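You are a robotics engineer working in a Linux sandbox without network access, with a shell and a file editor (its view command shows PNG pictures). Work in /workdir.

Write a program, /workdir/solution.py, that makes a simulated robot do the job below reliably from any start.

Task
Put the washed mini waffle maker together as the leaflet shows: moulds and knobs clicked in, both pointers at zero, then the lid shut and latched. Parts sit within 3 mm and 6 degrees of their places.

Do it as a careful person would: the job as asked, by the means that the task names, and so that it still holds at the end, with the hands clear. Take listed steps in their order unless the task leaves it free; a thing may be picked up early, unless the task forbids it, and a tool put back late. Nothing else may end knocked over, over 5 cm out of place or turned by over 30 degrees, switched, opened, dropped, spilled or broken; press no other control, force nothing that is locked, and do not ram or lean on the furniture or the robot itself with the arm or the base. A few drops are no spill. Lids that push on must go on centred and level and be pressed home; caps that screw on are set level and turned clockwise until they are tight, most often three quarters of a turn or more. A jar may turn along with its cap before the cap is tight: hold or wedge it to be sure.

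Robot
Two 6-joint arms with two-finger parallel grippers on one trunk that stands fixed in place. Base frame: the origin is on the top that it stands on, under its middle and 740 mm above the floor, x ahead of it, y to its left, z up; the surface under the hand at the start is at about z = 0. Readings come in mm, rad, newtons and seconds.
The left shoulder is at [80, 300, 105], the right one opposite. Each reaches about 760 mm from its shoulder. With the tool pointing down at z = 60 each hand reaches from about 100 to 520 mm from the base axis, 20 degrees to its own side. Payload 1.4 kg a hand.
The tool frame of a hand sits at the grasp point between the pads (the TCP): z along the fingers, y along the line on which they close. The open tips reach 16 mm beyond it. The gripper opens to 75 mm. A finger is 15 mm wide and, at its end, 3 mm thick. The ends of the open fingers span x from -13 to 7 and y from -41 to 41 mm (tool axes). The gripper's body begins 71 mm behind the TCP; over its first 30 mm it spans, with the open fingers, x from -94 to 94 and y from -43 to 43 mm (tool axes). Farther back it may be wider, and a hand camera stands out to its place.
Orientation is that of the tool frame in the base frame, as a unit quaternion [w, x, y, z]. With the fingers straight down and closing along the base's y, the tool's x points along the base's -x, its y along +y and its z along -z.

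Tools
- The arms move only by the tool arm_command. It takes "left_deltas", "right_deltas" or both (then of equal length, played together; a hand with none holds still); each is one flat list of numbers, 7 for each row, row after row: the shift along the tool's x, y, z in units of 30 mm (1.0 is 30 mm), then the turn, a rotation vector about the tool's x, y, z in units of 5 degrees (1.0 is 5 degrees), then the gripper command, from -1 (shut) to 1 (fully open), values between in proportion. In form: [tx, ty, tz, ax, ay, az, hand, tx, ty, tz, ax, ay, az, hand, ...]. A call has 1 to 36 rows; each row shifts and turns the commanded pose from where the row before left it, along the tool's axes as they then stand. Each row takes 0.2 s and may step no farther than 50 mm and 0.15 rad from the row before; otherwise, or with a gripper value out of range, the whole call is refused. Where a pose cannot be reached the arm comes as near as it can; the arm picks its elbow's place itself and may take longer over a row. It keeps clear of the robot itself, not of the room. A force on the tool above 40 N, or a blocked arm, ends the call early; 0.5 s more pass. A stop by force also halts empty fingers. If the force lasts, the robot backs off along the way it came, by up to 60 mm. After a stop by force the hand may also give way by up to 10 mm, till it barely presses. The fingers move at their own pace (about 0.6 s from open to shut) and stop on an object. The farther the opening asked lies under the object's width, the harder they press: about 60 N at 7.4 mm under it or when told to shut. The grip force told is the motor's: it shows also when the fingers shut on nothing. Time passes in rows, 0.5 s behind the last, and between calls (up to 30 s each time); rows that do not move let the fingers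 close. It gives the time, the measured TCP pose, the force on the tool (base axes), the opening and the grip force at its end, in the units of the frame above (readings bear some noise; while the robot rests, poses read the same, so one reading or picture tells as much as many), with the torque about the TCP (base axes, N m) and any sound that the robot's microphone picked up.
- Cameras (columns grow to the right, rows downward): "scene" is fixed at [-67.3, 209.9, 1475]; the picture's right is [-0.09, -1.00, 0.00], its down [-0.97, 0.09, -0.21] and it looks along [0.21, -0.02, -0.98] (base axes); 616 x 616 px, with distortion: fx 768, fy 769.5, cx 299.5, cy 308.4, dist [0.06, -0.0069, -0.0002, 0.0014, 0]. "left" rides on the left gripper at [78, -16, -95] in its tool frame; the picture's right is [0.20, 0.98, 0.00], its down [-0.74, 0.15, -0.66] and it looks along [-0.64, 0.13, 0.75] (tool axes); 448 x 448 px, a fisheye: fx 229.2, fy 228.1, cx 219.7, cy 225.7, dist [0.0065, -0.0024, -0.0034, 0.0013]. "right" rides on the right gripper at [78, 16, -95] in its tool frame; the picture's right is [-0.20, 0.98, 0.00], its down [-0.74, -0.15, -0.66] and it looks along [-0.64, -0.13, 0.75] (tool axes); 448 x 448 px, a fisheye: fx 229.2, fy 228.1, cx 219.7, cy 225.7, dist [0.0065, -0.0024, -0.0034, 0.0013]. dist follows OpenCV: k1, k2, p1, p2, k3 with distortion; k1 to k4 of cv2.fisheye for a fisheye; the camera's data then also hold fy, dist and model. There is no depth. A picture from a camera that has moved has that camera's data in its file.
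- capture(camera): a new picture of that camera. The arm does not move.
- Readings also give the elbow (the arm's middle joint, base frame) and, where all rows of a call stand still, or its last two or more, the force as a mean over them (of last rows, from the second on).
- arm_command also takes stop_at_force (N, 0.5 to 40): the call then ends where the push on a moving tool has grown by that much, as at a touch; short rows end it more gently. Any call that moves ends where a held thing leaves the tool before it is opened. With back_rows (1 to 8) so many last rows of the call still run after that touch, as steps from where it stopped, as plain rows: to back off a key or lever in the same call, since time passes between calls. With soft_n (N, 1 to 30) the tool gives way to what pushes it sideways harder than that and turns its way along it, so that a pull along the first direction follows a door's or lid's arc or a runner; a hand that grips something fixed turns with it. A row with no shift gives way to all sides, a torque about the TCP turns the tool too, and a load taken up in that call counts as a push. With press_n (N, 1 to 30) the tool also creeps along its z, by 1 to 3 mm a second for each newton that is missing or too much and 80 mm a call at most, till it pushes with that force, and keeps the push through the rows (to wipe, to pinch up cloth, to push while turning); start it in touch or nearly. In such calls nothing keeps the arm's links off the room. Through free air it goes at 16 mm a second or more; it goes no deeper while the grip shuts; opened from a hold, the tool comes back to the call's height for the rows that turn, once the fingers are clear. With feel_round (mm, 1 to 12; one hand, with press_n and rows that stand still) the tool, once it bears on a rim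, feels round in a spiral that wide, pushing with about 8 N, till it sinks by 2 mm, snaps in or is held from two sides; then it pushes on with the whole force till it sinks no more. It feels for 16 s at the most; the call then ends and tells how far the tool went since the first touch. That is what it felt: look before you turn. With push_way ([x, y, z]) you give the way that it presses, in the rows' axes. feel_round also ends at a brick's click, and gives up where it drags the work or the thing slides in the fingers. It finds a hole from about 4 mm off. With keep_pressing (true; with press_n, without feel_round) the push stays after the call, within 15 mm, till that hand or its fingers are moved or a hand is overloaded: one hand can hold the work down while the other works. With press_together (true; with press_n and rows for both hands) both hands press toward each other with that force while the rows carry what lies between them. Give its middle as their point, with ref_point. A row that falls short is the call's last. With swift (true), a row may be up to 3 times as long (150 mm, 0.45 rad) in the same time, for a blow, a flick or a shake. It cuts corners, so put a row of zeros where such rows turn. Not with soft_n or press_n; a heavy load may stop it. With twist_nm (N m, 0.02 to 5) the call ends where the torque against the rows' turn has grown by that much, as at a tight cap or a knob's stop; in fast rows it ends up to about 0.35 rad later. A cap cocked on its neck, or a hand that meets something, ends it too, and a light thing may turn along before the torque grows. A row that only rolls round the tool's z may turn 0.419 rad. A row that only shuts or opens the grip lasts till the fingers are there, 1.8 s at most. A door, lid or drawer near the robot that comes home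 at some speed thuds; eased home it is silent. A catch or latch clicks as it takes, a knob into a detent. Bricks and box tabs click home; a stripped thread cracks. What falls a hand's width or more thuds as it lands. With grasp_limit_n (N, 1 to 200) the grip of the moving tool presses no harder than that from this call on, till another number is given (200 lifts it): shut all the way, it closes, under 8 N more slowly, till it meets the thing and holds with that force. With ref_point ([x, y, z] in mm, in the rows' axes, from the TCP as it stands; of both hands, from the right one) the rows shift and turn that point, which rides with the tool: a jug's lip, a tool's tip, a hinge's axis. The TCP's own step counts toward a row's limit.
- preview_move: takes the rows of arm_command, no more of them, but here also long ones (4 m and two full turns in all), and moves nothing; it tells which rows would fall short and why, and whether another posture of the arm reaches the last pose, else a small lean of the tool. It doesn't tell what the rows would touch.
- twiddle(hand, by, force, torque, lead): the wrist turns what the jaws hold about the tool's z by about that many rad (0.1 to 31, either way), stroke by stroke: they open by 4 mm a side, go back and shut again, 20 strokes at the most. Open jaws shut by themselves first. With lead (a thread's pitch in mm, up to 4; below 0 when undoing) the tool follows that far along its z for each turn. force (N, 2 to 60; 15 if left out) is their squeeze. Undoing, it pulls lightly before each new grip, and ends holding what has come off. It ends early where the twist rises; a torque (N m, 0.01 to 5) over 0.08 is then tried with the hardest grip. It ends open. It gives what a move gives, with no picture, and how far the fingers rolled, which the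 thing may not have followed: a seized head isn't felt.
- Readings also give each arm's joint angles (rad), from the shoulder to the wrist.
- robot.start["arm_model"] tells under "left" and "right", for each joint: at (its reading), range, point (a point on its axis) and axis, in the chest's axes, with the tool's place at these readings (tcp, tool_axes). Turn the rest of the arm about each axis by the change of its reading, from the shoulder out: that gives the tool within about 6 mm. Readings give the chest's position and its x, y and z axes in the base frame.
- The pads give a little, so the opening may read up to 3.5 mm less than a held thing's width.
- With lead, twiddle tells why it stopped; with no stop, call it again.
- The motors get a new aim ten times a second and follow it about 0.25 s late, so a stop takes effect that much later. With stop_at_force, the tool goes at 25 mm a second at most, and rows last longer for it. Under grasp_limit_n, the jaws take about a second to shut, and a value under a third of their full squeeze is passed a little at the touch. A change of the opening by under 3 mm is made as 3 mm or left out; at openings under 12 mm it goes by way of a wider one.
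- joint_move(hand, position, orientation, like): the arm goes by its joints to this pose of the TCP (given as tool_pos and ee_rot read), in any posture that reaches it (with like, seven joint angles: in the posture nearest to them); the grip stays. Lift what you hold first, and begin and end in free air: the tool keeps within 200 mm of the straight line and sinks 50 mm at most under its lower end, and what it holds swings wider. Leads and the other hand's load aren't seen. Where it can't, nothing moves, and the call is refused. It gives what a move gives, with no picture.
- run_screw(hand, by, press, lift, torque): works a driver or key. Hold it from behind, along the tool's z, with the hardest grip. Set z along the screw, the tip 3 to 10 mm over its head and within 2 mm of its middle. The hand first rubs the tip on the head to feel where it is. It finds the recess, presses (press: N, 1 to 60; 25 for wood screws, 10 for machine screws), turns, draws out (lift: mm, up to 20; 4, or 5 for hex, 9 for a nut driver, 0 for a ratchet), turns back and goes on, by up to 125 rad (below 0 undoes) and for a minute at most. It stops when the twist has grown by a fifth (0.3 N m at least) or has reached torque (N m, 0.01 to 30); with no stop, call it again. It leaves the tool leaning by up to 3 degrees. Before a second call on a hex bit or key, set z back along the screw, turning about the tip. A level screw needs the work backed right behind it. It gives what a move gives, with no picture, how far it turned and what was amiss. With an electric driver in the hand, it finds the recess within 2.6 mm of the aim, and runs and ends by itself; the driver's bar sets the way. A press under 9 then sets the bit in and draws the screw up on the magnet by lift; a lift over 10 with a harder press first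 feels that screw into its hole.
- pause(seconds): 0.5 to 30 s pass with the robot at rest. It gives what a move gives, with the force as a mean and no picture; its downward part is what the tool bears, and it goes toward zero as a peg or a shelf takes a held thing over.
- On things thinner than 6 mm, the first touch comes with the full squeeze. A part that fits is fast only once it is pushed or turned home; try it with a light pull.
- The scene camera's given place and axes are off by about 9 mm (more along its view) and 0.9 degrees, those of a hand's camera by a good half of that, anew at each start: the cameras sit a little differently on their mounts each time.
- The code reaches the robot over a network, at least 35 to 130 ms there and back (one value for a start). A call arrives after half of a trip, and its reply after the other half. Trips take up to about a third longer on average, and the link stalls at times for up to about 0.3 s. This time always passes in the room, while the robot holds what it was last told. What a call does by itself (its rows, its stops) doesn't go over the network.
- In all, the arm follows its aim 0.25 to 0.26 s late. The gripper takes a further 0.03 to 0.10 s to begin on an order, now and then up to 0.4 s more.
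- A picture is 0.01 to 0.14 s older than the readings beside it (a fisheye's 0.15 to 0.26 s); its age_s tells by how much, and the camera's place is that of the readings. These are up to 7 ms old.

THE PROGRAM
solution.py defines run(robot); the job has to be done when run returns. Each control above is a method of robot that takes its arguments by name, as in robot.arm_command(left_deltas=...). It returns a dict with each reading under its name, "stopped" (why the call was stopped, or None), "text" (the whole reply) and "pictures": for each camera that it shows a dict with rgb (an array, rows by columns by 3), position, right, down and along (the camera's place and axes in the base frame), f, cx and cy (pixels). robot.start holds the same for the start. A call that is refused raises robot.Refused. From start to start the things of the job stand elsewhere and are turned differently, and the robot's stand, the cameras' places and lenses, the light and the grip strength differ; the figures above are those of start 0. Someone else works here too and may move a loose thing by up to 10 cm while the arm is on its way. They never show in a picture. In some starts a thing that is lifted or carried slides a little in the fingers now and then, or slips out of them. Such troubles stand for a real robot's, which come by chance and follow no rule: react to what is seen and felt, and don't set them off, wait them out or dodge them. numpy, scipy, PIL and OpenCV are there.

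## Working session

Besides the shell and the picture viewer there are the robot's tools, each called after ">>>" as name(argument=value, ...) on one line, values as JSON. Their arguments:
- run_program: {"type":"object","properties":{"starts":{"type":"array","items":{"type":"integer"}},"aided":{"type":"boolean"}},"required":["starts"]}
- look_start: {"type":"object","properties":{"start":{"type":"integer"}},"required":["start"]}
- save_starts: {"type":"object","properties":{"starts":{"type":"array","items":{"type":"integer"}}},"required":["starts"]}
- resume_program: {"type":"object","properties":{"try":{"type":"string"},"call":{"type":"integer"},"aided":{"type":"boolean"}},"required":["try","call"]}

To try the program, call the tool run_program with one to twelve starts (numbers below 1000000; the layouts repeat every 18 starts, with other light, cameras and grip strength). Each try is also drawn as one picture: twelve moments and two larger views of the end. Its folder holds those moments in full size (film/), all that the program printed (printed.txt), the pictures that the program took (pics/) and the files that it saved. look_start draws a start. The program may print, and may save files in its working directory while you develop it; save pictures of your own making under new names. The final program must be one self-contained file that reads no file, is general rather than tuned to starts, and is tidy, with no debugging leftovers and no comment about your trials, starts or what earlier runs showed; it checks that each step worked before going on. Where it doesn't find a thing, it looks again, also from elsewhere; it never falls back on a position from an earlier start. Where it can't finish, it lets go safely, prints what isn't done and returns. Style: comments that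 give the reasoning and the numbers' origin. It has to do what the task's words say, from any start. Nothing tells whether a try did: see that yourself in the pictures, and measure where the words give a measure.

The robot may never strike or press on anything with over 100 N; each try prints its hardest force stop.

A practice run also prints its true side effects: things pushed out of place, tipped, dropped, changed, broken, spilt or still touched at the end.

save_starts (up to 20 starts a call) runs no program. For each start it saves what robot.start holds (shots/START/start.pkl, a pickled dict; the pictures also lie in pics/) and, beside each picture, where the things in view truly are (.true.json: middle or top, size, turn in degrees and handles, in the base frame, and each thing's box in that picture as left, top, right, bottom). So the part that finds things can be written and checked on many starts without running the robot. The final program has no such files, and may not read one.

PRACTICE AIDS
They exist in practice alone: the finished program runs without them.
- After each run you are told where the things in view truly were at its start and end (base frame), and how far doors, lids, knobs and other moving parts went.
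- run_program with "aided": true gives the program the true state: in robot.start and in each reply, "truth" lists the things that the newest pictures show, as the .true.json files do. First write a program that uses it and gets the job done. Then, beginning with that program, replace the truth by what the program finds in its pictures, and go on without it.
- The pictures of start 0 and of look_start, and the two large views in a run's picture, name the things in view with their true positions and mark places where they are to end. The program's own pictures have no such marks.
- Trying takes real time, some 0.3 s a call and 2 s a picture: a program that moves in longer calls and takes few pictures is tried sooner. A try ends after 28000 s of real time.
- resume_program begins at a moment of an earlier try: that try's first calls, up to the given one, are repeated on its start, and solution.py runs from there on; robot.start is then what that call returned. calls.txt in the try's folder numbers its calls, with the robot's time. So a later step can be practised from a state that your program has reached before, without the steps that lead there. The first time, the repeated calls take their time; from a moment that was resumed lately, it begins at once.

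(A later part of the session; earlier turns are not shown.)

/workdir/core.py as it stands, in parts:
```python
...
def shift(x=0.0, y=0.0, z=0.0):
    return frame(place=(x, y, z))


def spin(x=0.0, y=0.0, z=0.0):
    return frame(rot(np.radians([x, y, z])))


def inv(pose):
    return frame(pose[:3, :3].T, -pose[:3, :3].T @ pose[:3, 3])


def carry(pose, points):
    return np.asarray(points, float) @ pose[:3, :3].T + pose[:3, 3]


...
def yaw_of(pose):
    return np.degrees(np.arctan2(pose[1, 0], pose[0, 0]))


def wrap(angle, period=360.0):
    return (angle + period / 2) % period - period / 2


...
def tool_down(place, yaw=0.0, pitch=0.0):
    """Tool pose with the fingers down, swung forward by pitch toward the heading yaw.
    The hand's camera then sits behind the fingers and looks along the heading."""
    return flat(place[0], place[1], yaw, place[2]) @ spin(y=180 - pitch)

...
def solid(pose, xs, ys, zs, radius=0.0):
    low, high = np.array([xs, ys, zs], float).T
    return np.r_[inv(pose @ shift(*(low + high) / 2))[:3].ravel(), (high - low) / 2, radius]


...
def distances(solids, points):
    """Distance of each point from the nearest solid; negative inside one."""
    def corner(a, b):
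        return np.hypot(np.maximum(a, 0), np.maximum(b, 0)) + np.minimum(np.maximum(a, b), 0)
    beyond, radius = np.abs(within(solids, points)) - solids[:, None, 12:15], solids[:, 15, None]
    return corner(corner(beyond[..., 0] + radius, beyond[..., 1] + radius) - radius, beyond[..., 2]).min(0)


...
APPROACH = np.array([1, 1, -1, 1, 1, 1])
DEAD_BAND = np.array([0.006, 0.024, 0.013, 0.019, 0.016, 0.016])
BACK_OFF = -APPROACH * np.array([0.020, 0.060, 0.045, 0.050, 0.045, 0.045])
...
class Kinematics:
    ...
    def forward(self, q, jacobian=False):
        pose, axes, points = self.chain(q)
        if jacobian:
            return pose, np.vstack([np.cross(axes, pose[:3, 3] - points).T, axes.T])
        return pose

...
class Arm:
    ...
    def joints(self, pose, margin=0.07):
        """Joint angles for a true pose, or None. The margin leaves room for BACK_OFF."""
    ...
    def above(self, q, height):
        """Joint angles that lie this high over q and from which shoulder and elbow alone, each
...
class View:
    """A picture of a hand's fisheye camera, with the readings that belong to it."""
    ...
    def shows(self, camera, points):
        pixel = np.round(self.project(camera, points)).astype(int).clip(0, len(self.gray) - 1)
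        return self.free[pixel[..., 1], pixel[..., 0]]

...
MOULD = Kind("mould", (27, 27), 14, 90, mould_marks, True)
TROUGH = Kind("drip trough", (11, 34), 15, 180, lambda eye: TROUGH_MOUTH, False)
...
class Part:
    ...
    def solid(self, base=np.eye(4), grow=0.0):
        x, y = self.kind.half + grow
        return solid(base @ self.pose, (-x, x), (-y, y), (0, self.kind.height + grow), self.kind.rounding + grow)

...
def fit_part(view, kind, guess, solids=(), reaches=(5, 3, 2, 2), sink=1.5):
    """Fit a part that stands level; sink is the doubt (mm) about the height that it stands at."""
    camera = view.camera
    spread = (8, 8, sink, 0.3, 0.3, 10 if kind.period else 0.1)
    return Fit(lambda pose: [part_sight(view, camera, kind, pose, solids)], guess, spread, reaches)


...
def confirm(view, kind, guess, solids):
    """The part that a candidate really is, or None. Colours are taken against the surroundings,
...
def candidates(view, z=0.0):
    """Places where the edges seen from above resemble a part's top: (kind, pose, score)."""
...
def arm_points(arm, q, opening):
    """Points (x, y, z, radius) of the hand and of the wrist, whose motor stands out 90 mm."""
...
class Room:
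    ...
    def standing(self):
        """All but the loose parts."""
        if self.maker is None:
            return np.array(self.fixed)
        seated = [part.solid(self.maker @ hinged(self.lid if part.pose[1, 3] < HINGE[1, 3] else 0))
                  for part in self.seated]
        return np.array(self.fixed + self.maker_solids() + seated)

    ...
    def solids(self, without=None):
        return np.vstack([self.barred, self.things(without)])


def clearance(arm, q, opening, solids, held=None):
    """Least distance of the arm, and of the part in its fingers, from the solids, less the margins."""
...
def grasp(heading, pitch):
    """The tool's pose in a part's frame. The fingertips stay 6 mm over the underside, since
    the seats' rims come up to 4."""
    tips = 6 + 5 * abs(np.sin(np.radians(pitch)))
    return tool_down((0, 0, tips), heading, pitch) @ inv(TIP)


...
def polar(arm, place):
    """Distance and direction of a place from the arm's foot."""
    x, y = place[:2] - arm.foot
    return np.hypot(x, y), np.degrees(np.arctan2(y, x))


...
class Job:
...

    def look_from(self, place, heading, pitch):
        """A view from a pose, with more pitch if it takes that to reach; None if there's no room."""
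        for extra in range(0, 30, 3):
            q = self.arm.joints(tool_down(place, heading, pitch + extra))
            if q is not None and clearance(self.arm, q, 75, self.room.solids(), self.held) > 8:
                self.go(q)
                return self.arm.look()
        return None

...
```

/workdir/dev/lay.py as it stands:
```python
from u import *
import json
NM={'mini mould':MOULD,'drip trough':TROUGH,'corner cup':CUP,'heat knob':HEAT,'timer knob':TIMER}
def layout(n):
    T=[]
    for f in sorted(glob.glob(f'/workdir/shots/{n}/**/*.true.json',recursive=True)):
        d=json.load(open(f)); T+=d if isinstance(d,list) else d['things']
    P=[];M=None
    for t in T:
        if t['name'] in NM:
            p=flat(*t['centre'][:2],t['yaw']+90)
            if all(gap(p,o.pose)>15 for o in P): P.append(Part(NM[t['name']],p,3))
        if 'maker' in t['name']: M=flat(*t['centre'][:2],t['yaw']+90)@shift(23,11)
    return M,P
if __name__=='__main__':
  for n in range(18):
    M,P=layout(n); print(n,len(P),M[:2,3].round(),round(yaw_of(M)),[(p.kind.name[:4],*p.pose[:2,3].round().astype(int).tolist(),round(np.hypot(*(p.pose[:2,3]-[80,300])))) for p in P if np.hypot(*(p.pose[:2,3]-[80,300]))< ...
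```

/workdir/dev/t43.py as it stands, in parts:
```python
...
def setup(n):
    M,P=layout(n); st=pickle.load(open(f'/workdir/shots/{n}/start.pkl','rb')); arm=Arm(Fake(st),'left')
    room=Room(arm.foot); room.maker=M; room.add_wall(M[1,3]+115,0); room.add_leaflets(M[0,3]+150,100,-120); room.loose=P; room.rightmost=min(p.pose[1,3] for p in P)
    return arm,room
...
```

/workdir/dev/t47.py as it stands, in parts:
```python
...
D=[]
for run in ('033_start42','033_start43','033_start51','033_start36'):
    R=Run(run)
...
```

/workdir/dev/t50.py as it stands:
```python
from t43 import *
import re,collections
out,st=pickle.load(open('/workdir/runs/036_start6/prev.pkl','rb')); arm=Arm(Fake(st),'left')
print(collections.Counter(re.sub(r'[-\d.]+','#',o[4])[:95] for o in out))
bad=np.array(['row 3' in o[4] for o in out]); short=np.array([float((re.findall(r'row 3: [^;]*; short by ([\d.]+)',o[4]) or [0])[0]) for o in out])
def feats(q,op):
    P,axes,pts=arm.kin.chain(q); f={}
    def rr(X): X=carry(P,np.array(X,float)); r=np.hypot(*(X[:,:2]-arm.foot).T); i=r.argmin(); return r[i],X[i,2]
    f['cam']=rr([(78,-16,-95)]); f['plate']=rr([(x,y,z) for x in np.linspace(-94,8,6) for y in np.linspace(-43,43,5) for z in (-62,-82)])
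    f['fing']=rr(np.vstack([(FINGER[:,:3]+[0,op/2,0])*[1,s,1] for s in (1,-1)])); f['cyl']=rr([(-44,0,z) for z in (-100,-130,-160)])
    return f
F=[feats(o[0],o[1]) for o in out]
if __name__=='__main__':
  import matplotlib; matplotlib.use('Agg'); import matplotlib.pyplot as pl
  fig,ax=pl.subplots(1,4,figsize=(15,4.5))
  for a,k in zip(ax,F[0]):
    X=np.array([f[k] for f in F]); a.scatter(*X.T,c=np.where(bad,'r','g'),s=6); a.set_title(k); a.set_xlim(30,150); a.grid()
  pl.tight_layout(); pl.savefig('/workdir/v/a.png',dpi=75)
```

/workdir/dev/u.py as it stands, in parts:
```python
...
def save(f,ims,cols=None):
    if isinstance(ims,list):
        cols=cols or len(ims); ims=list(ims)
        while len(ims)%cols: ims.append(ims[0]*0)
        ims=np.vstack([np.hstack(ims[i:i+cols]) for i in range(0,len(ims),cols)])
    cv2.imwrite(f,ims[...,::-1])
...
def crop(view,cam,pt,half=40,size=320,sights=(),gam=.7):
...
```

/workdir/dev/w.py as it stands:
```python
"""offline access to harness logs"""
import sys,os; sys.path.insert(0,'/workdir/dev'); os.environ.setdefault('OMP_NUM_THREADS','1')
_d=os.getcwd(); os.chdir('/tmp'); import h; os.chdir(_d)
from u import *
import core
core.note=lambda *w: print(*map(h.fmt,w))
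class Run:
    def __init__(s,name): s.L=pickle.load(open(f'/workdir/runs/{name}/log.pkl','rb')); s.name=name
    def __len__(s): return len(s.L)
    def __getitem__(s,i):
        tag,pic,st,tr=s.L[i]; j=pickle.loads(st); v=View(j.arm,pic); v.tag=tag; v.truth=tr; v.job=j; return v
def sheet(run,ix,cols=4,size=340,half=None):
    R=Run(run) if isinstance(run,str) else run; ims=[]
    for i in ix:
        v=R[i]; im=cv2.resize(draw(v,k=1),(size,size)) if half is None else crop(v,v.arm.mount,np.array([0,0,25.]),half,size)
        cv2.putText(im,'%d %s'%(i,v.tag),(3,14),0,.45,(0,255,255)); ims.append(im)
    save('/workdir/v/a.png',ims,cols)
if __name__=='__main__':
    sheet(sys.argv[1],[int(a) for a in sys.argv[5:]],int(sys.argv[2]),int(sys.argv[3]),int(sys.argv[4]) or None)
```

```bash
cd /workdir/dev && cat > t52.py <<'E'
from t50 import *
from scipy.optimize import minimize
q=np.array([o[0] for o in out]); A=np.array([arm_points(arm,o[0],o[1]) for o in out]); n=len(FINGER)*2+len(PALM); A=A[:,:n]
X=A[...,:3]-np.r_[arm.foot,0]; X=np.einsum('nij,nkj->nki',np.array([spin(z=np.degrees(a))[:3,:3] for a in q[:,0]]),X)
g=np.r_[np.tile(np.where(FINGER[:,2]>-40,0,np.where(FINGER[:,0]<-60,5,1)),2),np.where(PALM[:24,0]<-70,6,2),3,3,3,4,7]
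def dist(v):
    x0,x1,y0,y1,z0,z1,rad=v[:7]
    S=solid(np.eye(4),(x0,x1),(y0,y1),(z0,z1),rad)[None]
    return distances(S,X.reshape(-1,3)).reshape(len(X),-1)-A[0,:,3]-np.r_[v[7:9],0,v[9:]][g]
def loss(v,v0): return np.logaddexp(0,np.where(bad,1,-1)*dist(v).min(1)/1.5).sum()+(((v-v0)/20)**2).sum()
for init in ((-60,80,-60,60,0,150,40),(-60,80,-70,70,60,160,60)):
    v0=np.r_[init,np.zeros(7)]; r=minimize(loss,v0,args=(v0,),method='L-BFGS-B',options=dict(eps=.05,maxiter=40)); D=dist(r.x); d=D.min(1)
    print(round(r.fun),'wrong',((d<0)!=bad).sum(),r.x.round(),np.bincount(g[D.argmin(1)][bad]))
    for lo in range(-10,14,3): m=(d>=lo)&(d<lo+3); print(lo,m.sum(),round(bad[m].mean(),2),end=' | ')
    print(); print([(np.round(o[3]).tolist(),int(o[1]),round(x),s) for o,x,b,s in zip(out,d,bad,short) if b and x>4])
E
time python t52.py
```

```text
Counter({"left hand would fall short: row # (row #: the arm would meet the robot's body; short by # mm an": 400, 'every row is in reach': 300})
393 wrong 121 [-60.  70. -25.  16.   9. 159. -17. -15. -12.  -7. -15. -23.   6.  -1.] [  0  22 297   4  22   0   2  53]
-10 55 0.89 | -7 78 0.78 | -4 75 0.71 | -1 70 0.41 | 2 73 0.32 | 5 60 0.2 | 8 39 0.08 | 11 25 0.0 | 
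[([123.0, -10.0, -91.0, 17.0, 30.0], 40, 4, np.float64(5.0)), ([129.0, -3.0, 80.0, 9.0, 0.0], 0, 5, np.float64(5.0)), ([77.0, -28.0, -1.0, -8.0, 70.0], 0, 6, np.float64(19.0)), ([137.0, 20.0, 112.0, 16.0, 0.0], 40, 6, np.float64(4.0)), ([73.0, -25.0, -5.0, -15.0, 70.0], 0, 10, np.float64(16.0)), ([132.0, -30.0, -104.0, -18.0, 0.0], 70, 8, np.float64(30.0)), ([118.0, -39.0, -19.0, 8.0, 70.0], 0, 4, np.float64(9.0)), ([126.0, -7.0, 93.0, -6.0, 30.0], 0, 6, np.float64(4.0)), ([132.0, -27.0, 106.0, -10.0, 30.0], 0, 6, np.float64(5.0)), ([97.0, 29.0, 32.0, -11.0, 0.0], 70, 6, np.float64(4.0)), ([121.0, -33.0, -94.0, -35.0, 30.0], 40, 8, np.float64(24.0)), ([135.0, -22.0, -110.0, -24.0, 0.0], 40, 7, np.float64(34.0)), ([86.0, 28.0, -49.0, -34.0, 0.0], 0, 4, np.float64(11.0)), ([114.0, -37.0, -89.0, -13.0, 0.0], 0, 7, np.float64(31.0)), ([123.0, 9.0, 105.0, -35.0, 30.0], 40, 4, np.float64(14.0)), ([128.0, -37.0, -84.0, -2.0, 0.0], 40, 8, np.float64(10.0)), ([130.0, 29.0, -109.0, -22.0, 30.0], 40, 5, np.float64(6.0)), ([89.0, 29.0, 41.0, -36.0, 0.0], 0, 21, np.float64(5.0)), ([113.0, -23.0, -20.0, 5.0, 70.0], 0, 7, np.float64(5.0)), ([129.0, -7.0, 76.0, 18.0, 0.0], 0, 4, np.float64(8.0)), ([130.0, -25.0, 104.0, -13.0, 0.0], 40, 6, np.float64(5.0)), ([144.0, -37.0, -100.0, -10.0, 0.0], 70, 21, np.float64(12.0)), ([124.0, 10.0, -99.0, -6.0, 0.0], 40, 4, np.float64(6.0)), ([100.0, -5.0, -52.0, -31.0, 0.0], 0, 9, np.float64(4.0))]
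419 wrong 117 [-60.  69. -28.  27.  82. 150.  -5.  -5. -15. -34.  -9.  -8.   0.  -6.] [ 49   1 278   0  45   0   1  26]
-10 58 0.9 | -7 78 0.85 | -4 83 0.71 | -1 63 0.38 | 2 78 0.33 | 5 67 0.19 | 8 37 0.08 | 11 31 0.06 | 
[([138.0, -27.0, -6.0, 10.0, 70.0], 70, 7, np.float64(6.0)), ([129.0, -3.0, 80.0, 9.0, 0.0], 0, 6, np.float64(5.0)), ([77.0, -28.0, -1.0, -8.0, 70.0], 0, 8, np.float64(19.0)), ([137.0, 20.0, 112.0, 16.0, 0.0], 40, 7, np.float64(4.0)), ([104.0, 7.0, -54.0, -26.0, 0.0], 40, 6, np.float64(4.0)), ([121.0, 6.0, -100.0, -16.0, 0.0], 70, 6, np.float64(5.0)), ([73.0, -25.0, -5.0, -15.0, 70.0], 0, 5, np.float64(16.0)), ([101.0, -33.0, -39.0, -23.0, 30.0], 70, 9, np.float64(4.0)), ([126.0, 20.0, -41.0, -8.0, 0.0], 70, 6, np.float64(6.0)), ([132.0, -30.0, -104.0, -18.0, 0.0], 70, 12, np.float64(30.0)), ([118.0, -39.0, -19.0, 8.0, 70.0], 0, 12, np.float64(9.0)), ([136.0, -23.0, 26.0, 19.0, 0.0], 40, 6, np.float64(4.0)), ([136.0, -1.0, -113.0, -8.0, 0.0], 70, 5, np.float64(5.0)), ([132.0, -27.0, 106.0, -10.0, 30.0], 0, 7, np.float64(5.0)), ([97.0, 29.0, 32.0, -11.0, 0.0], 70, 8, np.float64(4.0)), ([119.0, 20.0, -95.0, -4.0, 0.0], 40, 4, np.float64(11.0)), ([122.0, 16.0, -99.0, -11.0, 0.0], 0, 5, np.float64(9.0)), ([144.0, 10.0, -35.0, 4.0, 0.0], 40, 5, np.float64(7.0)), ([145.0, 27.0, -122.0, -9.0, 0.0], 0, 4, np.float64(6.0)), ([121.0, -33.0, -94.0, -35.0, 30.0], 40, 4, np.float64(24.0)), ([135.0, -22.0, -110.0, -24.0, 0.0], 40, 8, np.float64(34.0)), ([112.0, 15.0, 90.0, -38.0, 0.0], 40, 5, np.float64(11.0)), ([79.0, 16.0, 37.0, -21.0, 0.0], 0, 6, np.float64(5.0)), ([128.0, -37.0, -84.0, -2.0, 0.0], 40, 4, np.float64(10.0)), ([134.0, -21.0, -13.0, 9.0, 70.0], 40, 10, np.float64(4.0)), ([89.0, 29.0, 41.0, -36.0, 0.0], 0, 14, np.float64(5.0)), ([113.0, -23.0, -20.0,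 5.0, 70.0], 0, 14, np.float64(5.0)), ([129.0, -7.0, 76.0, 18.0, 0.0], 0, 5, np.float64(8.0)), ([130.0, -25.0, 104.0, -13.0, 0.0], 40, 8, np.float64(5.0)), ([144.0, -37.0, -100.0, -10.0, 0.0], 70, 20, np.float64(12.0)), ([106.0, 28.0, -51.0, -24.0, 0.0], 0, 5, np.float64(4.0)), ([130.0, -24.0, -72.0, 17.0, 0.0], 0, 5, np.float64(4.0)), ([124.0, 10.0, -99.0, -6.0, 0.0], 40, 5, np.float64(6.0))]
real	0m13.303s
user	0m24.434s
sys	0m1.408s
```

```bash
cd /workdir/dev && cat > t52.py <<'E'
from t50 import *
from scipy.optimize import minimize
P=np.array([arm.kin.forward(o[0]) for o in out])
def cap(X,a,b):
    t=np.clip((X-a)@(b-a)/((b-a)@(b-a)),0,1); return np.linalg.norm(X-a-t[...,None]*(b-a),axis=-1)
def dist(v):
    S=v[13:].reshape(-1,4); X=np.einsum('nij,kj->nki',P[:,:3,:3],S[:,:3])+P[:,None,:3,3]
    return np.minimum(cap(X,v[0:3],v[3:6]),cap(X,v[6:9],v[9:12])-v[12])-S[:,3]
def loss(v,v0): return np.logaddexp(0,np.where(bad,1,-1)*dist(v).min(1)/1.0).sum()+(((v-v0)/30)**2).sum()
for init in ([[78,-16,-95,60],[-80,35,-75,70],[-80,-35,-75,70],[0,35,-75,65],[0,-35,-75,65],[-10,0,-20,60]],
             [[78,-16,-95,60],[-60,20,-85,80],[-60,-20,-85,80],[-20,20,-85,80],[-20,-20,-85,80],[0,0,0,50]]):
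  for zz in ((80,300,105,80,100,105),(60,300,20,80,200,20)):
    v0=np.r_[80,300,20,80,300,110,zz,0,np.ravel(init)]; r=minimize(loss,v0,args=(v0,),method='L-BFGS-B'); d=dist(r.x)
    print(round(r.fun),'wrong',((d.min(1)<0)!=bad).sum(),r.x[:13].round(),r.x[13:].reshape(-1,4).round().tolist(),np.bincount(d.argmin(1)[bad]))
E
time python t52.py
```

```text
Counter({"left hand would fall short: row # (row #: the arm would meet the robot's body; short by # mm an": 400, 'every row is in reach': 300})
182 wrong 58 [ 62. 318.   3.  71. 296. 106.  75. 298.  51.  74.  99.  70. -49.] [[86.0, -22.0, -77.0, 63.0], [-81.0, 44.0, -70.0, 82.0], [-77.0, -35.0, -79.0, 91.0], [-9.0, 48.0, -55.0, 74.0], [0.0, -60.0, -58.0, 59.0], [-24.0, -7.0, 7.0, 100.0]] [ 80   8  30 132  84  66]
169 wrong 48 [ 48. 322.   6.  70. 296.  98.  83. 295.  51.  85. 184.  33. -41.] [[83.0, -21.0, -70.0, 64.0], [-74.0, 45.0, -59.0, 83.0], [-75.0, -26.0, -66.0, 99.0], [-3.0, 53.0, -51.0, 69.0], [-6.0, -26.0, -52.0, 91.0], [-28.0, 8.0, 15.0, 98.0]] [ 82  19  33 106 134  26]
198 wrong 56 [ 58. 316.  -4.  73. 301. 101. 104. 293.  64.  72.  99.  83. -43.] [[85.0, -19.0, -73.0, 61.0], [-61.0, 26.0, -69.0, 94.0], [-60.0, -20.0, -86.0, 80.0], [-8.0, 45.0, -50.0, 73.0], [-20.0, -12.0, -62.0, 105.0], [-22.0, -10.0, 33.0, 92.0]] [ 69  21   2 124 154  30]
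165 wrong 49 [ 47. 324.   8.  72. 297.  98.  80. 295.  57.  85. 186.  31. -40.] [[84.0, -21.0, -72.0, 63.0], [-61.0, 29.0, -66.0, 94.0], [-69.0, -16.0, -66.0, 104.0], [-4.0, 51.0, -51.0, 69.0], [-8.0, -19.0, -51.0, 95.0], [-2.0, 34.0, 30.0, 62.0]] [ 79  24  33 111 138  15]
real	0m53.040s
user	1m41.473s
sys	0m0.042s
```

```bash
cd /workdir/runs && head -c 600 033_start43/calls.txt; echo; grep -il "short" 0*/calls.txt 0*/notes.txt 0*/printed.txt | head; cd ../dev; python - <<'E'
from w import *
import collections,re
for r in ('033_start42','033_start43','033_start51','033_start36'):
    R=Run(r); C=collections.Counter()
    for i in range(len(R)):
        j=pickle.loads(R.L[i][2]); t=j.arm.reply['text']
        for l in t.split('\n'):
            if not l.startswith(('left_','right_','chest','t:')): C[re.sub(r'[-\d.]+','#',l)[:200]]+=1
    print(r,C)
print(j.arm.reply.keys())
E
```

```text
1 0.8 s joint_move
2 4.2 s arm_command
3 4.2 s capture
4 9.0 s arm_command
5 9.1 s capture
6 16.9 s arm_command
7 16.9 s capture
8 20.1 s arm_command
9 20.2 s capture
10 24.2 s arm_command
11 24.2 s capture
12 29.9 s arm_command
13 29.9 s capture
14 34.8 s arm_command
15 34.8 s capture
16 38.4 s arm_command
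17 38.5 s capture
18 42.7 s arm_command
19 42.7 s capture
20 46.0 s arm_command
21 46.0 s capture
22 49.7 s arm_command
23 49.8 s capture
24 54.6 s arm_command
25 54.7 s capture
26 61.8 s arm_command
27 61.8 s capture
28 66.3 s arm_command
29 66.4 s capture
30 72.1 s arm_command
31 72.2 s c
003_start1/printed.txt
025_start15/printed.txt
025_start17/printed.txt
036_start6/printed.txt
033_start42 Counter({"left joints allow a turn about the tool's z of: [#, #]": 110})
033_start43 Counter({"left joints allow a turn about the tool's z of: [#, #]": 165})
033_start51 Counter({"left joints allow a turn about the tool's z of: [#, #]": 134})
033_start36 Counter({"left joints allow a turn about the tool's z of: [#, #]": 118})
dict_keys(['stopped', 'text', 't', 'left_tool_pos', 'left_ee_rot', 'left_wrist_force', 'left_ft_torque', 'left_gripper_width', 'left_finger_force', 'left_joint angles', 'left_elbow', 'right_tool_pos', 'right_ee_rot', 'right_wrist_force', 'right_ft_torque', 'right_gripper_width', 'right_finger_force', 'right_joint angles', 'right_elbow', "left joints allow a turn about the tool's z of", 'chest position', 'chest axes', 'truth'])
```

```bash
cd /workdir/runs && grep -ih "short" 003_start1/printed.txt 025_start15/printed.txt 025_start17/printed.txt | cut -c1-330 | head -6
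```

```text
left hand out of reach, approached as far as the arm can: row 2 (row 2: joint 4 at its end (1 is at the shoulder); short by 16.0 mm and 0.0 rad)
left hand out of reach, approached as far as the arm can: row 6 (row 6: joint 4 at its end (1 is at the shoulder); short by 19.0 mm and 0.122 rad)
0 0 0 ['left hand wo', 'left hand wo', 'left hand wo', 'left hand wo', 'left hand wo'] left hand would fall short: row 1 (row 1: the arm would meet the robot's body; short by 15.0 mm and 0.017 rad;
90 0 0 ['every row is', 'every row is', 'left hand wo', 'left hand wo', 'left hand wo'] left hand would fall short: row 1 (row 1: the arm would meet the robot's body; short by 5.0 mm and 0.017 rad; 
-90 0 0 ['every row is', 'every row is', 'every row is', 'left hand wo', 'left hand wo'] left hand would fall short: row 1 (row 1: the arm would meet the robot's body; short by 20.0 mm and 0.087 rad;
90 0 -15 ['every row is', 'every row is', 'every row is', 'every row is', 'left hand wo'] left hand would fall short: row 1 (row 1: the arm would meet the robot's body; short by 21.0 mm and 0.07 rad; 
```

```bash
cd /workdir/dev && cat > t52.py <<'E'
from t50 import *
from scipy.optimize import minimize
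P=np.array([arm.kin.forward(o[0]) for o in out]); op=np.array([o[1] for o in out]); q=np.array([o[0] for o in out])
P[:,:2,3]-=arm.foot; R=np.array([spin(z=np.degrees(a)) for a in q[:,0]]); P=R@P   # frame turning with J1
def cap(X,a,b):
    t=np.clip((X-a)@(b-a)/((b-a)@(b-a)),0,1); return np.linalg.norm(X-a-t[...,None]*(b-a),axis=-1)
def dist(v,k):
    c=v[13:17]; S=v[17:].reshape(-1,4); S=np.vstack([c,S,S*[1,-1,1,1]]); L=np.tile(S[None,:,:3],(len(P),1,1)); n=(len(S)-1)//2
    for i in k: L[:,1+i,1]+=op/2; L[:,1+n+i,1]-=op/2
    X=np.einsum('nij,nkj->nki',P[:,:3,:3],L)+P[:,None,:3,3]
    return np.minimum(cap(X,v[0:3],v[3:6]),cap(X,v[6:9],v[9:12])-v[12])-S[:,3]
def loss(v,v0,k): return np.logaddexp(0,np.where(bad,1,-1)*dist(v,k).min(1)/1.0).sum()+(((v-v0)/20)**2).sum()
for k,init in (((),[[-80,35,-75,60],[-40,35,-75,60],[0,35,-75,60],[-10,20,-20,55]]),((2,3),[[-80,35,-75,60],[0,35,-75,60],[-10,15,-50,55],[0,5,0,50]]),((3,),[[-80,35,-75,60],[-40,35,-75,60],[0,35,-75,60],[0,5,0,50]])):
    v0=np.r_[20,-25,105,20,25,105,0,0,0,0,0,50,5,78,-16,-95,60,np.ravel(init)]; r=minimize(loss,v0,args=(v0,k),method='L-BFGS-B'); d=dist(r.x,k)
    print(round(r.fun),'wrong',((d.min(1)<0)!=bad).sum(),r.x[:13].round(),r.x[13:].reshape(-1,4).round().tolist(),np.bincount(d.argmin(1)[bad]))
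d=d.min(1); print([(np.round(o[3]).astype(int).tolist(),int(o[1]),round(x),int(s)) for o,x,b,s in zip(out,d,bad,short) if (b and x>3) or (not b and x<-3)])
E
time python t52.py
```

```text
Counter({"left hand would fall short: row # (row #: the arm would meet the robot's body; short by # mm an": 400, 'every row is in reach': 300})
224 wrong 61 [ 34.  -3.  98.  25.   1. 120.   0.   0.   0.   0.   0.  50.   5.] [[77.0, -17.0, -89.0, 58.0], [-77.0, 39.0, -70.0, 66.0], [-26.0, 44.0, -73.0, 57.0], [-10.0, 41.0, -66.0, 59.0], [-15.0, 21.0, -18.0, 65.0]] [77  9 27 82 37 12 42 77 37]
245 wrong 63 [ 30.  -4.  93.  21.  -2. 127.  -1.   0.   0.  -0.   0.  50.   4.] [[81.0, -20.0, -93.0, 60.0], [-75.0, 40.0, -66.0, 66.0], [-13.0, 37.0, -63.0, 66.0], [-6.0, 11.0, -49.0, 54.0], [-3.0, 7.0, 11.0, 51.0]] [ 79  11 127   8   9  16 132   8  10]
229 wrong 58 [ 32.  -2.  92.  24.  -1. 126.  -2.   1.   0.   8.  15.  37.   8.] [[78.0, -18.0, -93.0, 59.0], [-78.0, 40.0, -68.0, 66.0], [-28.0, 47.0, -71.0, 55.0], [-7.0, 41.0, -59.0, 58.0], [-5.0, 5.0, 6.0, 50.0]] [ 85   9  30 107   8  10  44  93  14]
[([77, -28, -1, -8, 70], 0, 3, 19), ([92, 17, -46, -9, 70], 0, 12, 4), ([101, -33, -39, -23, 30], 70, 3, 4), ([135, 3, 27, 31, 0], 70, 8, 8), ([121, -33, -94, -35, 30], 40, 4, 24), ([147, -34, 40, 41, 0], 40, 12, 23), ([82, 8, 2, -1, 70], 70, 6, 22), ([112, 15, 90, -38, 0], 40, 7, 11), ([102, 1, 47, 3, 0], 40, -5, 0), ([122, 17, -38, 32, 70], 70, -7, 0), ([114, -26, 15, 24, 70], 40, -8, 0), ([104, -32, -78, -19, 70], 0, 3, 4), ([140, 12, 45, 41, 30], 40, 3, 7), ([111, -1, 47, 27, 70], 40, -8, 0), ([110, 10, 25, -2, 0], 40, -3, 0), ([89, 29, 41, -36, 0], 0, 27, 5), ([130, 2, -35, 23, 70], 40, -8, 0), ([131, -23, -42, -1, 0], 40, -3, 0), ([144, -37, -100, -10, 0], 70, 12, 12), ([130, 6, 11, 12, 70], 40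, -3, 0)]
real	0m31.634s
user	0m52.980s
sys	0m1.567s
```

```bash
cd /workdir/dev && cat > t53.py <<'E'
from t50 import *
q=np.array([o[0] for o in out]); A=np.array([arm_points(arm,o[0],o[1]) for o in out]); n=len(FINGER)*2+len(PALM); A=A[:,:n]
X=A[...,:3]-np.r_[arm.foot,0]; X=np.einsum('nij,nkj->nki',np.array([spin(z=np.degrees(a))[:3,:3] for a in q[:,0]]),X)
R=[]
for x0 in range(10,50,4):
 for z0 in (0,30,60,90):
  for z1 in (100,110,120,130,140):
   for cs in (0,6,12):
    for fs in (0,-6,-12):
     m=A[0,:,3].copy(); m[-2]-=cs; m[:len(FINGER)*2]+=fs
     d=(np.sqrt((X[...,0]-x0)**2+X[...,1]**2+(X[...,2]-np.clip(X[...,2],z0,z1))**2)-m).min(1)
     e=min((((d<r)!=bad).sum(),r) for r in range(25,70)); R.append((int(e[0]),e[1],x0,z0,z1,cs,fs,np.percentile(d[bad],97).round(),np.percentile(d[~bad],3).round()))
for r in sorted(R)[:5]: print(r)
print(min(r for r in R if r[5]==0 and r[6]==0))
E
time python t53.py
```

```text
Counter({"left hand would fall short: row # (row #: the arm would meet the robot's body; short by # mm an": 400, 'every row is in reach': 300})
(100, 43, 26, 60, 130, 12, -12, np.float64(53.0), np.float64(34.0))
(101, 53, 18, 90, 120, 12, -12, np.float64(61.0), np.float64(43.0))
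(102, 45, 26, 90, 130, 12, -12, np.float64(54.0), np.float64(34.0))
(102, 55, 14, 60, 120, 12, -12, np.float64(63.0), np.float64(46.0))
(102, 55, 14, 90, 120, 12, -12, np.float64(64.0), np.float64(46.0))
(138, 35, 34, 90, 120, 0, 0, np.float64(46.0), np.float64(27.0))
real	0m2.240s
user	0m2.383s
sys	0m0.040s
```

```bash
cd /workdir/dev && cat > body.py <<'E'
"""offline stand-in for preview_move"""
from u import *
_S=np.array([[74,-16,-92,55],[-77,29,-79,73],[-65,-24,-77,72],[-13,40,-63,58],[-10,-43,-72,54],[-3,-21,-16,60],[-3,21,-16,60.]])
def body(arm,q):
    P=spin(z=np.degrees(q[0]))@shift(*-arm.foot)@arm.kin.forward(q); X=carry(P,_S[:,:3])
    return (np.sqrt((X[:,0]-34)**2+X[:,1]**2+(X[:,2]-np.clip(X[:,2],52,122))**2)-_S[:,3]).min()
E
cat > t49.py <<'E'
from t43 import *
from body import body
def work(n):
    arm,room=setup(n); out=''
    room.loose=[o for o in room.loose if o.kind is not MOULD]; room.barred=room.barred[:1]
    for p in room.loose:
        r,az=polar(arm,p.pose[:3,3])
        if p.kind is MOULD or r>130: continue
        S=room.solids(without=p); R=[]; 
        for y in (0,18,-18) if p.kind is TROUGH else (0,):
          for side in (90,270) if p.kind is TROUGH else (0,90,180,270):
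            for mis in range(-50,51,10):
              op=22/np.cos(np.radians(mis))+24*abs(np.tan(np.radians(mis)))+12 if p.kind is TROUGH else 40
              for pitch in range(-42,49,6):
                pose=p.pose@shift(y=y)@grasp(side+mis,pitch)
                q=arm.joints(pose,.04)
                if q is None or clearance(arm,q,op,S)<0: continue
                up=arm.above(q,15)
                R.append((body(arm,q),body(arm,up),body(arm,up+BACK_OFF+APPROACH*DEAD_BAND),y,side,mis,pitch))
        R=np.array(R); m=np.minimum.accumulate(R[:,:3],1)
        out+='%d %s r%.0f rel%.0f n=%s best %s %s\n'%(n,p.kind.name[:4],r,wrap(yaw_of(p.pose)+90-az,180),(m>0).sum(0),R[m[:,1].argmax()].round(),R[m[:,2].argmax()].round())
    return out
if __name__=='__main__':
    for o in mp.Pool(2).map(work,range(18)): print(o,end='')
E
python t49.py
```

```text
0 drip r97 rel-41 n=[43 19 11] best [ 24.  14.   7. -18. 270.  10. -36.] [ 16.  11.   8. -18. 270. -40. -36.]
1 drip r125 rel56 n=[187  76  69] best [ 36.  33.  31.  18.  90.   0. -12.] [ 36.  33.  31.  18.  90.   0. -12.]
2 drip r110 rel-83 n=[74 27 21] best [ 20.  13.   9. -18. 270.  10. -36.] [ 16.  11.  10. -18.  90. -50. -18.]
3 drip r118 rel-78 n=[164  85  79] best [ 36.  27.  20. -18. 270.  50. -36.] [ 28.  24.  24. -18.  90. -50. -30.]
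5 drip r116 rel67 n=[104  46  44] best [ 26.  22.  21.  18.  90. -10. -12.] [ 26.  22.  21.  18.  90. -10. -12.]
6 drip r87 rel84 n=[5 0 0] best [  6.  -1.  -5.  18.  90. -40. -24.] [  2.  -3.  -3.  18.  90. -40. -18.]
8 drip r115 rel-52 n=[121  49  34] best [ 29.  25.  21. -18. 270. -30. -36.] [ 29.  25.  21. -18. 270. -30. -36.]
9 drip r98 rel81 n=[49 13 12] best [ 11.   6.   7.  18.  90. -30. -18.] [ 11.   6.   7.  18.  90. -30. -18.]
10 drip r110 rel-10 n=[91 61 51] best [ 38.  34.  30. -18. 270.  50. -24.] [ 38.  34.  30. -18. 270.  50. -24.]
11 corn r115 rel70 n=[70 30 27] best [ 29.  25.  24.   0.  90. -30. -30.] [ 29.  25.  24.   0.  90. -30. -30.]
12 drip r100 rel63 n=[63 21 18] best [ 16.  11.  11.  18.  90. -10. -18.] [ 16.  11.  11.  18.  90. -10. -18.]
13 drip r128 rel47 n=[157  73  69] best [39. 31. 28. 18. 90.  0. -6.] [38. 30. 28. 18. 90. 10. -6.]
15 heat r107 rel89 n=[68 31 25] best [ 18.  14.  11.   0.   0.  40. -24.] [ 18.  14.  11.   0.   0.  40. -24.]
```

```bash
cd /workdir/dev && cat > t49.py <<'E'
from t43 import *
from body import body
def work(n):
    arm,room=setup(n); out=''
    room.loose=[o for o in room.loose if o.kind is not MOULD]; room.barred=room.barred[:1]
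    for p in room.loose:
        r,az=polar(arm,p.pose[:3,3])
        if p.kind is not TROUGH or r>101: continue
        S=room.solids(without=p)
        for tilt in (0,8,16):
         R=[]
         for y in (0,20,-20):
          for side in (90,270):
            for mis in range(-40,41,10):
              op=22/np.cos(np.radians(mis))+24*abs(np.tan(np.radians(mis)))+12
              for pitch in range(-36,19,6):
               for s in {tilt,-tilt}:
                pose=p.pose@shift(y=y)@spin(z=side+mis)@shift(z=op/2*np.sin(np.radians(tilt))+4)@spin(x=s)@shift(z=-6)@grasp(0,pitch)
                q=arm.joints(pose,.1)
                if q is None or clearance(arm,q,op,S)<0: continue
                up=arm.above(q,15)
                R.append((body(arm,q),body(arm,up),body(arm,up+BACK_OFF+APPROACH*DEAD_BAND),y,side,mis,pitch,s))
         R=np.array(R); m=np.minimum.accumulate(R[:,:3],1)
         out+='%d %s r%.0f rel%.0f n=%s best %s\n'%(n,p.kind.name[:4],r,wrap(yaw_of(p.pose)+90-az,180),(m>0).sum(0),R[m[:,2].argmax()].round())
    return out
if __name__=='__main__':
    for o in mp.Pool(2).map(work,range(18)): print(o,end='')
E
python t49.py
```

```text
0 drip r97 rel-41 n=[42 16 12] best [ 18.  13.  10. -20. 270. -40. -36.   0.]
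0 drip r97 rel-41 n=[68 30 23] best [ 23.  19.  16. -20. 270. -20. -30.  -8.]
0 drip r97 rel-41 n=[97 48 40] best [ 28.  25.  22. -20. 270. -10. -30. -16.]
6 drip r87 rel84 n=[4 0 0] best [  4.  -3.  -2.  20.  90. -30. -24.   0.]
6 drip r87 rel84 n=[11  3  3] best [ 10.   6.   4.  20.  90. -40. -30.   8.]
6 drip r87 rel84 n=[9 4 2] best [ 11.   7.   4.  20.  90. -40. -30.  16.]
9 drip r98 rel81 n=[37  8  8] best [ 11.   5.   5.   0.  90. -40. -24.   0.]
9 drip r98 rel81 n=[86 25 20] best [ 14.   8.   6.  20.  90. -40. -12.   8.]
9 drip r98 rel81 n=[107  28  21] best [ 14.  11.   9.  20.  90. -20. -24.  16.]
12 drip r100 rel63 n=[52 17 14] best [ 17.  13.  13.  20.  90. -10. -18.   0.]
12 drip r100 rel63 n=[115  51  47] best [ 19.  15.  14.  20.  90. -20. -12.   8.]
12 drip r100 rel63 n=[153  58  48] best [ 27.  23.  20.  20.  90. -30. -18.  16.]
```

```bash
cd /workdir/dev && cat > t54.py <<'E'
from t43 import *
from body import body
def work(n):
    arm,room=setup(n); out=''
    room.loose=[o for o in room.loose if o.kind is not MOULD]; room.barred=room.barred[:1]
    for p in room.loose:
        r,az=polar(arm,p.pose[:3,3])
        if p.kind is not TROUGH or r>111: continue
        S=room.solids(without=p); R=[]
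        for y in (20,-20):
          for h in range(0,360,15):
            for pitch in range(-36,37,6):
              for tilt in range(-36,37,6):
                G=shift(0,y,7)@spin(z=h)@spin(x=tilt)@tool_down((0,0,0),0,pitch)@inv(TIP)
                # footprint of what is under the rim
                pts=carry(G,[(x,s*t,z) for z in np.linspace(16,0,17) for x,t in ((-3-(16-z),3+.15*(16-z)),(7,3+.15*(16-z))) for s in (1,-1)]); pts=pts[pts[:,2]<15]
                m=(19.7-np.ptp(pts[:,0]))/2
                if m<2.5 or pts[:,2].min()<2: continue
                pose=p.pose@shift(-(pts[:,0].max()+pts[:,0].min())/2)@G
                q=arm.joints(pose,.1)
                if q is None or clearance(arm,q,0,S)<0: continue
                up=arm.above(q,15)
                R.append((min(body(arm,q),body(arm,up),body(arm,up+BACK_OFF+APPROACH*DEAD_BAND)),m,y,h,pitch,tilt))
        R=np.array(R); R=R[R[:,0]>0]
        out+='%d r%.0f n=%d %s\n'%(n,r,len(R),R[np.argsort(-np.minimum(R[:,0]/2,R[:,1]))[:3]].round(1).tolist())
    return out
if __name__=='__main__':
    for o in mp.Pool(2).map(work,range(18)): print(o,end='')
E
python t54.py
```

```text
0 r97 n=38 [[13.6, 4.6, -20.0, 270.0, -24.0, -18.0], [13.2, 4.6, -20.0, 270.0, -30.0, -12.0], [22.3, 4.3, -20.0, 270.0, -30.0, -18.0]]
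2 r110 n=83 [[10.4, 4.6, -20.0, 270.0, -24.0, -18.0], [10.7, 4.6, -20.0, 270.0, -30.0, -12.0], [9.7, 4.5, -20.0, 270.0, -30.0, -6.0]]
6 r87 n=0 []
9 r98 n=17 [[6.1, 3.3, 20.0, 90.0, -24.0, 30.0], [4.5, 3.5, 20.0, 90.0, -18.0, 30.0], [4.4, 4.0, 20.0, 90.0, -24.0, 24.0]]
10 r110 n=23 [[10.6, 4.6, -20.0, 270.0, -24.0, -18.0], [20.1, 4.6, -20.0, 270.0, -30.0, -12.0], [23.9, 4.3, -20.0, 270.0, -30.0, -18.0]]
12 r100 n=55 [[9.2, 4.7, 20.0, 90.0, -18.0, 6.0], [9.6, 4.6, 20.0, 90.0, -18.0, 12.0], [12.4, 4.6, 20.0, 90.0, -24.0, 12.0]]
```

```bash
cd /workdir/dev && cat > t55.py <<'E'
from w import *
import multiprocessing as mp
def work(a):
    run,pt=a; R=Run(run); ims=[]; pt=np.array(pt)
    for i in range(len(R)):
        if not R.L[i][0].startswith(('inspect','look_from')): continue
        v=R[i]; 
        if i<16: j=R[17].job; j.arm.q=v.q; j.arm.width=v.width; v=View(j.arm,R.L[i][1]); v.job=j
        cam=v.camera; d=np.linalg.norm(pt-cam[:3,3])
        if d>300 or not v.shows(cam,pt[None])[0]: continue
        C=[(g,s) for k,g,s in candidates(v) if k is TROUGH and np.hypot(*(g[:2,3]-pt[:2]))<25]
        t='%d d%.0f'%(i,d); sg=[]
        if C:
            g,s=max(C,key=lambda c:c[1]); S=v.job.room.standing(); f=fit_part(v,TROUGH,g,S,sink=3); ok=confirm(v,TROUGH,g,S)
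            t+=' s%.2f %.2f %s'%(s,f.share,'OK' if ok else ''); sg=[(inv(f.pose)@cam,f.marks,f.hits)] if f.count else []
        im=crop(v,cam,pt,60*229/d,170,sg); cv2.putText(im,t,(2,12),0,.4,(0,255,255)); ims.append(im)
    return ims[:14]
if __name__=='__main__':
    O=mp.Pool(2).map(work,[('033_start42',(146,312,10)),('033_start51',(276,246,10))]); print([len(o) for o in O])
    save('/workdir/v/a.png',O[0]+O[1],7)
E
python t55.py; grep -n "drip" ../runs/033_start51/notes.txt | cut -c1-400; tail -8 ../runs/033_start51/notes.txt | cut -c1-200
```

```text
[14, 14]
3:31 p14 (moul 172.00 130.00 1.50) (heat 171.00 248.00 2.10) (moul 331.00 39.00 2.60) (moul 231.00 4.00 2.40) (moul 426.00 -0.00 2.40) (moul 437.00 88.00 2.00) (time 268.00 144.00 1.70) (corn 339.00 122.00 2.80) (corn 194.00 171.00 0.20) (moul 414.00 195.00 3.40) (drip 179.00 454.00 1.30) (drip 276.00 246.00 2.60) (corn 191.00 385.00 4.40) (corn 175.00 309.00 4.60) (corn 490.00 159.00 2.60) (moul 
226:488 p96 drip trough [84.  0.] from [182.8 452.4] cost 17.51 pitch 20.00
236:510 p100   sits drip trough 0.78 28 [-0.1  0.7] 0.23
237:510 p100 STATE drip trough t 1014.20
238:546 p118 drip trough [-84.   0.] from [416.1 417.7] cost 31.87 pitch 20.00
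240:548 p119 TROUBLE the drip trough is not seen under the hand
241:556 p122 drag drip trough [328.9 510.2] [-51.2 -40.    0. ]
546 p118 drip trough [-84.   0.] from [416.1 417.7] cost 31.87 pitch 20.00
548 p119   refit 0.31 11 [-1.4  4.  -0.9  0.  -0.   3.3]
548 p119 TROUBLE the drip trough is not seen under the hand
556 p122 drag drip trough [328.9 510.2] [-51.2 -40.    0. ]
558 p123   refit 0.50 18 [-4.6 -0.7  0.3  0.  -0.  -0. ]
560 p123   left 65.00 5.97 [-6.3 -3.  -1.8]
561 p123   left 28.80 -15.37 [6.5 5.1 3.6]
562 p123   left -14.90 -20.28 [4.1 3.3 1.2]
```

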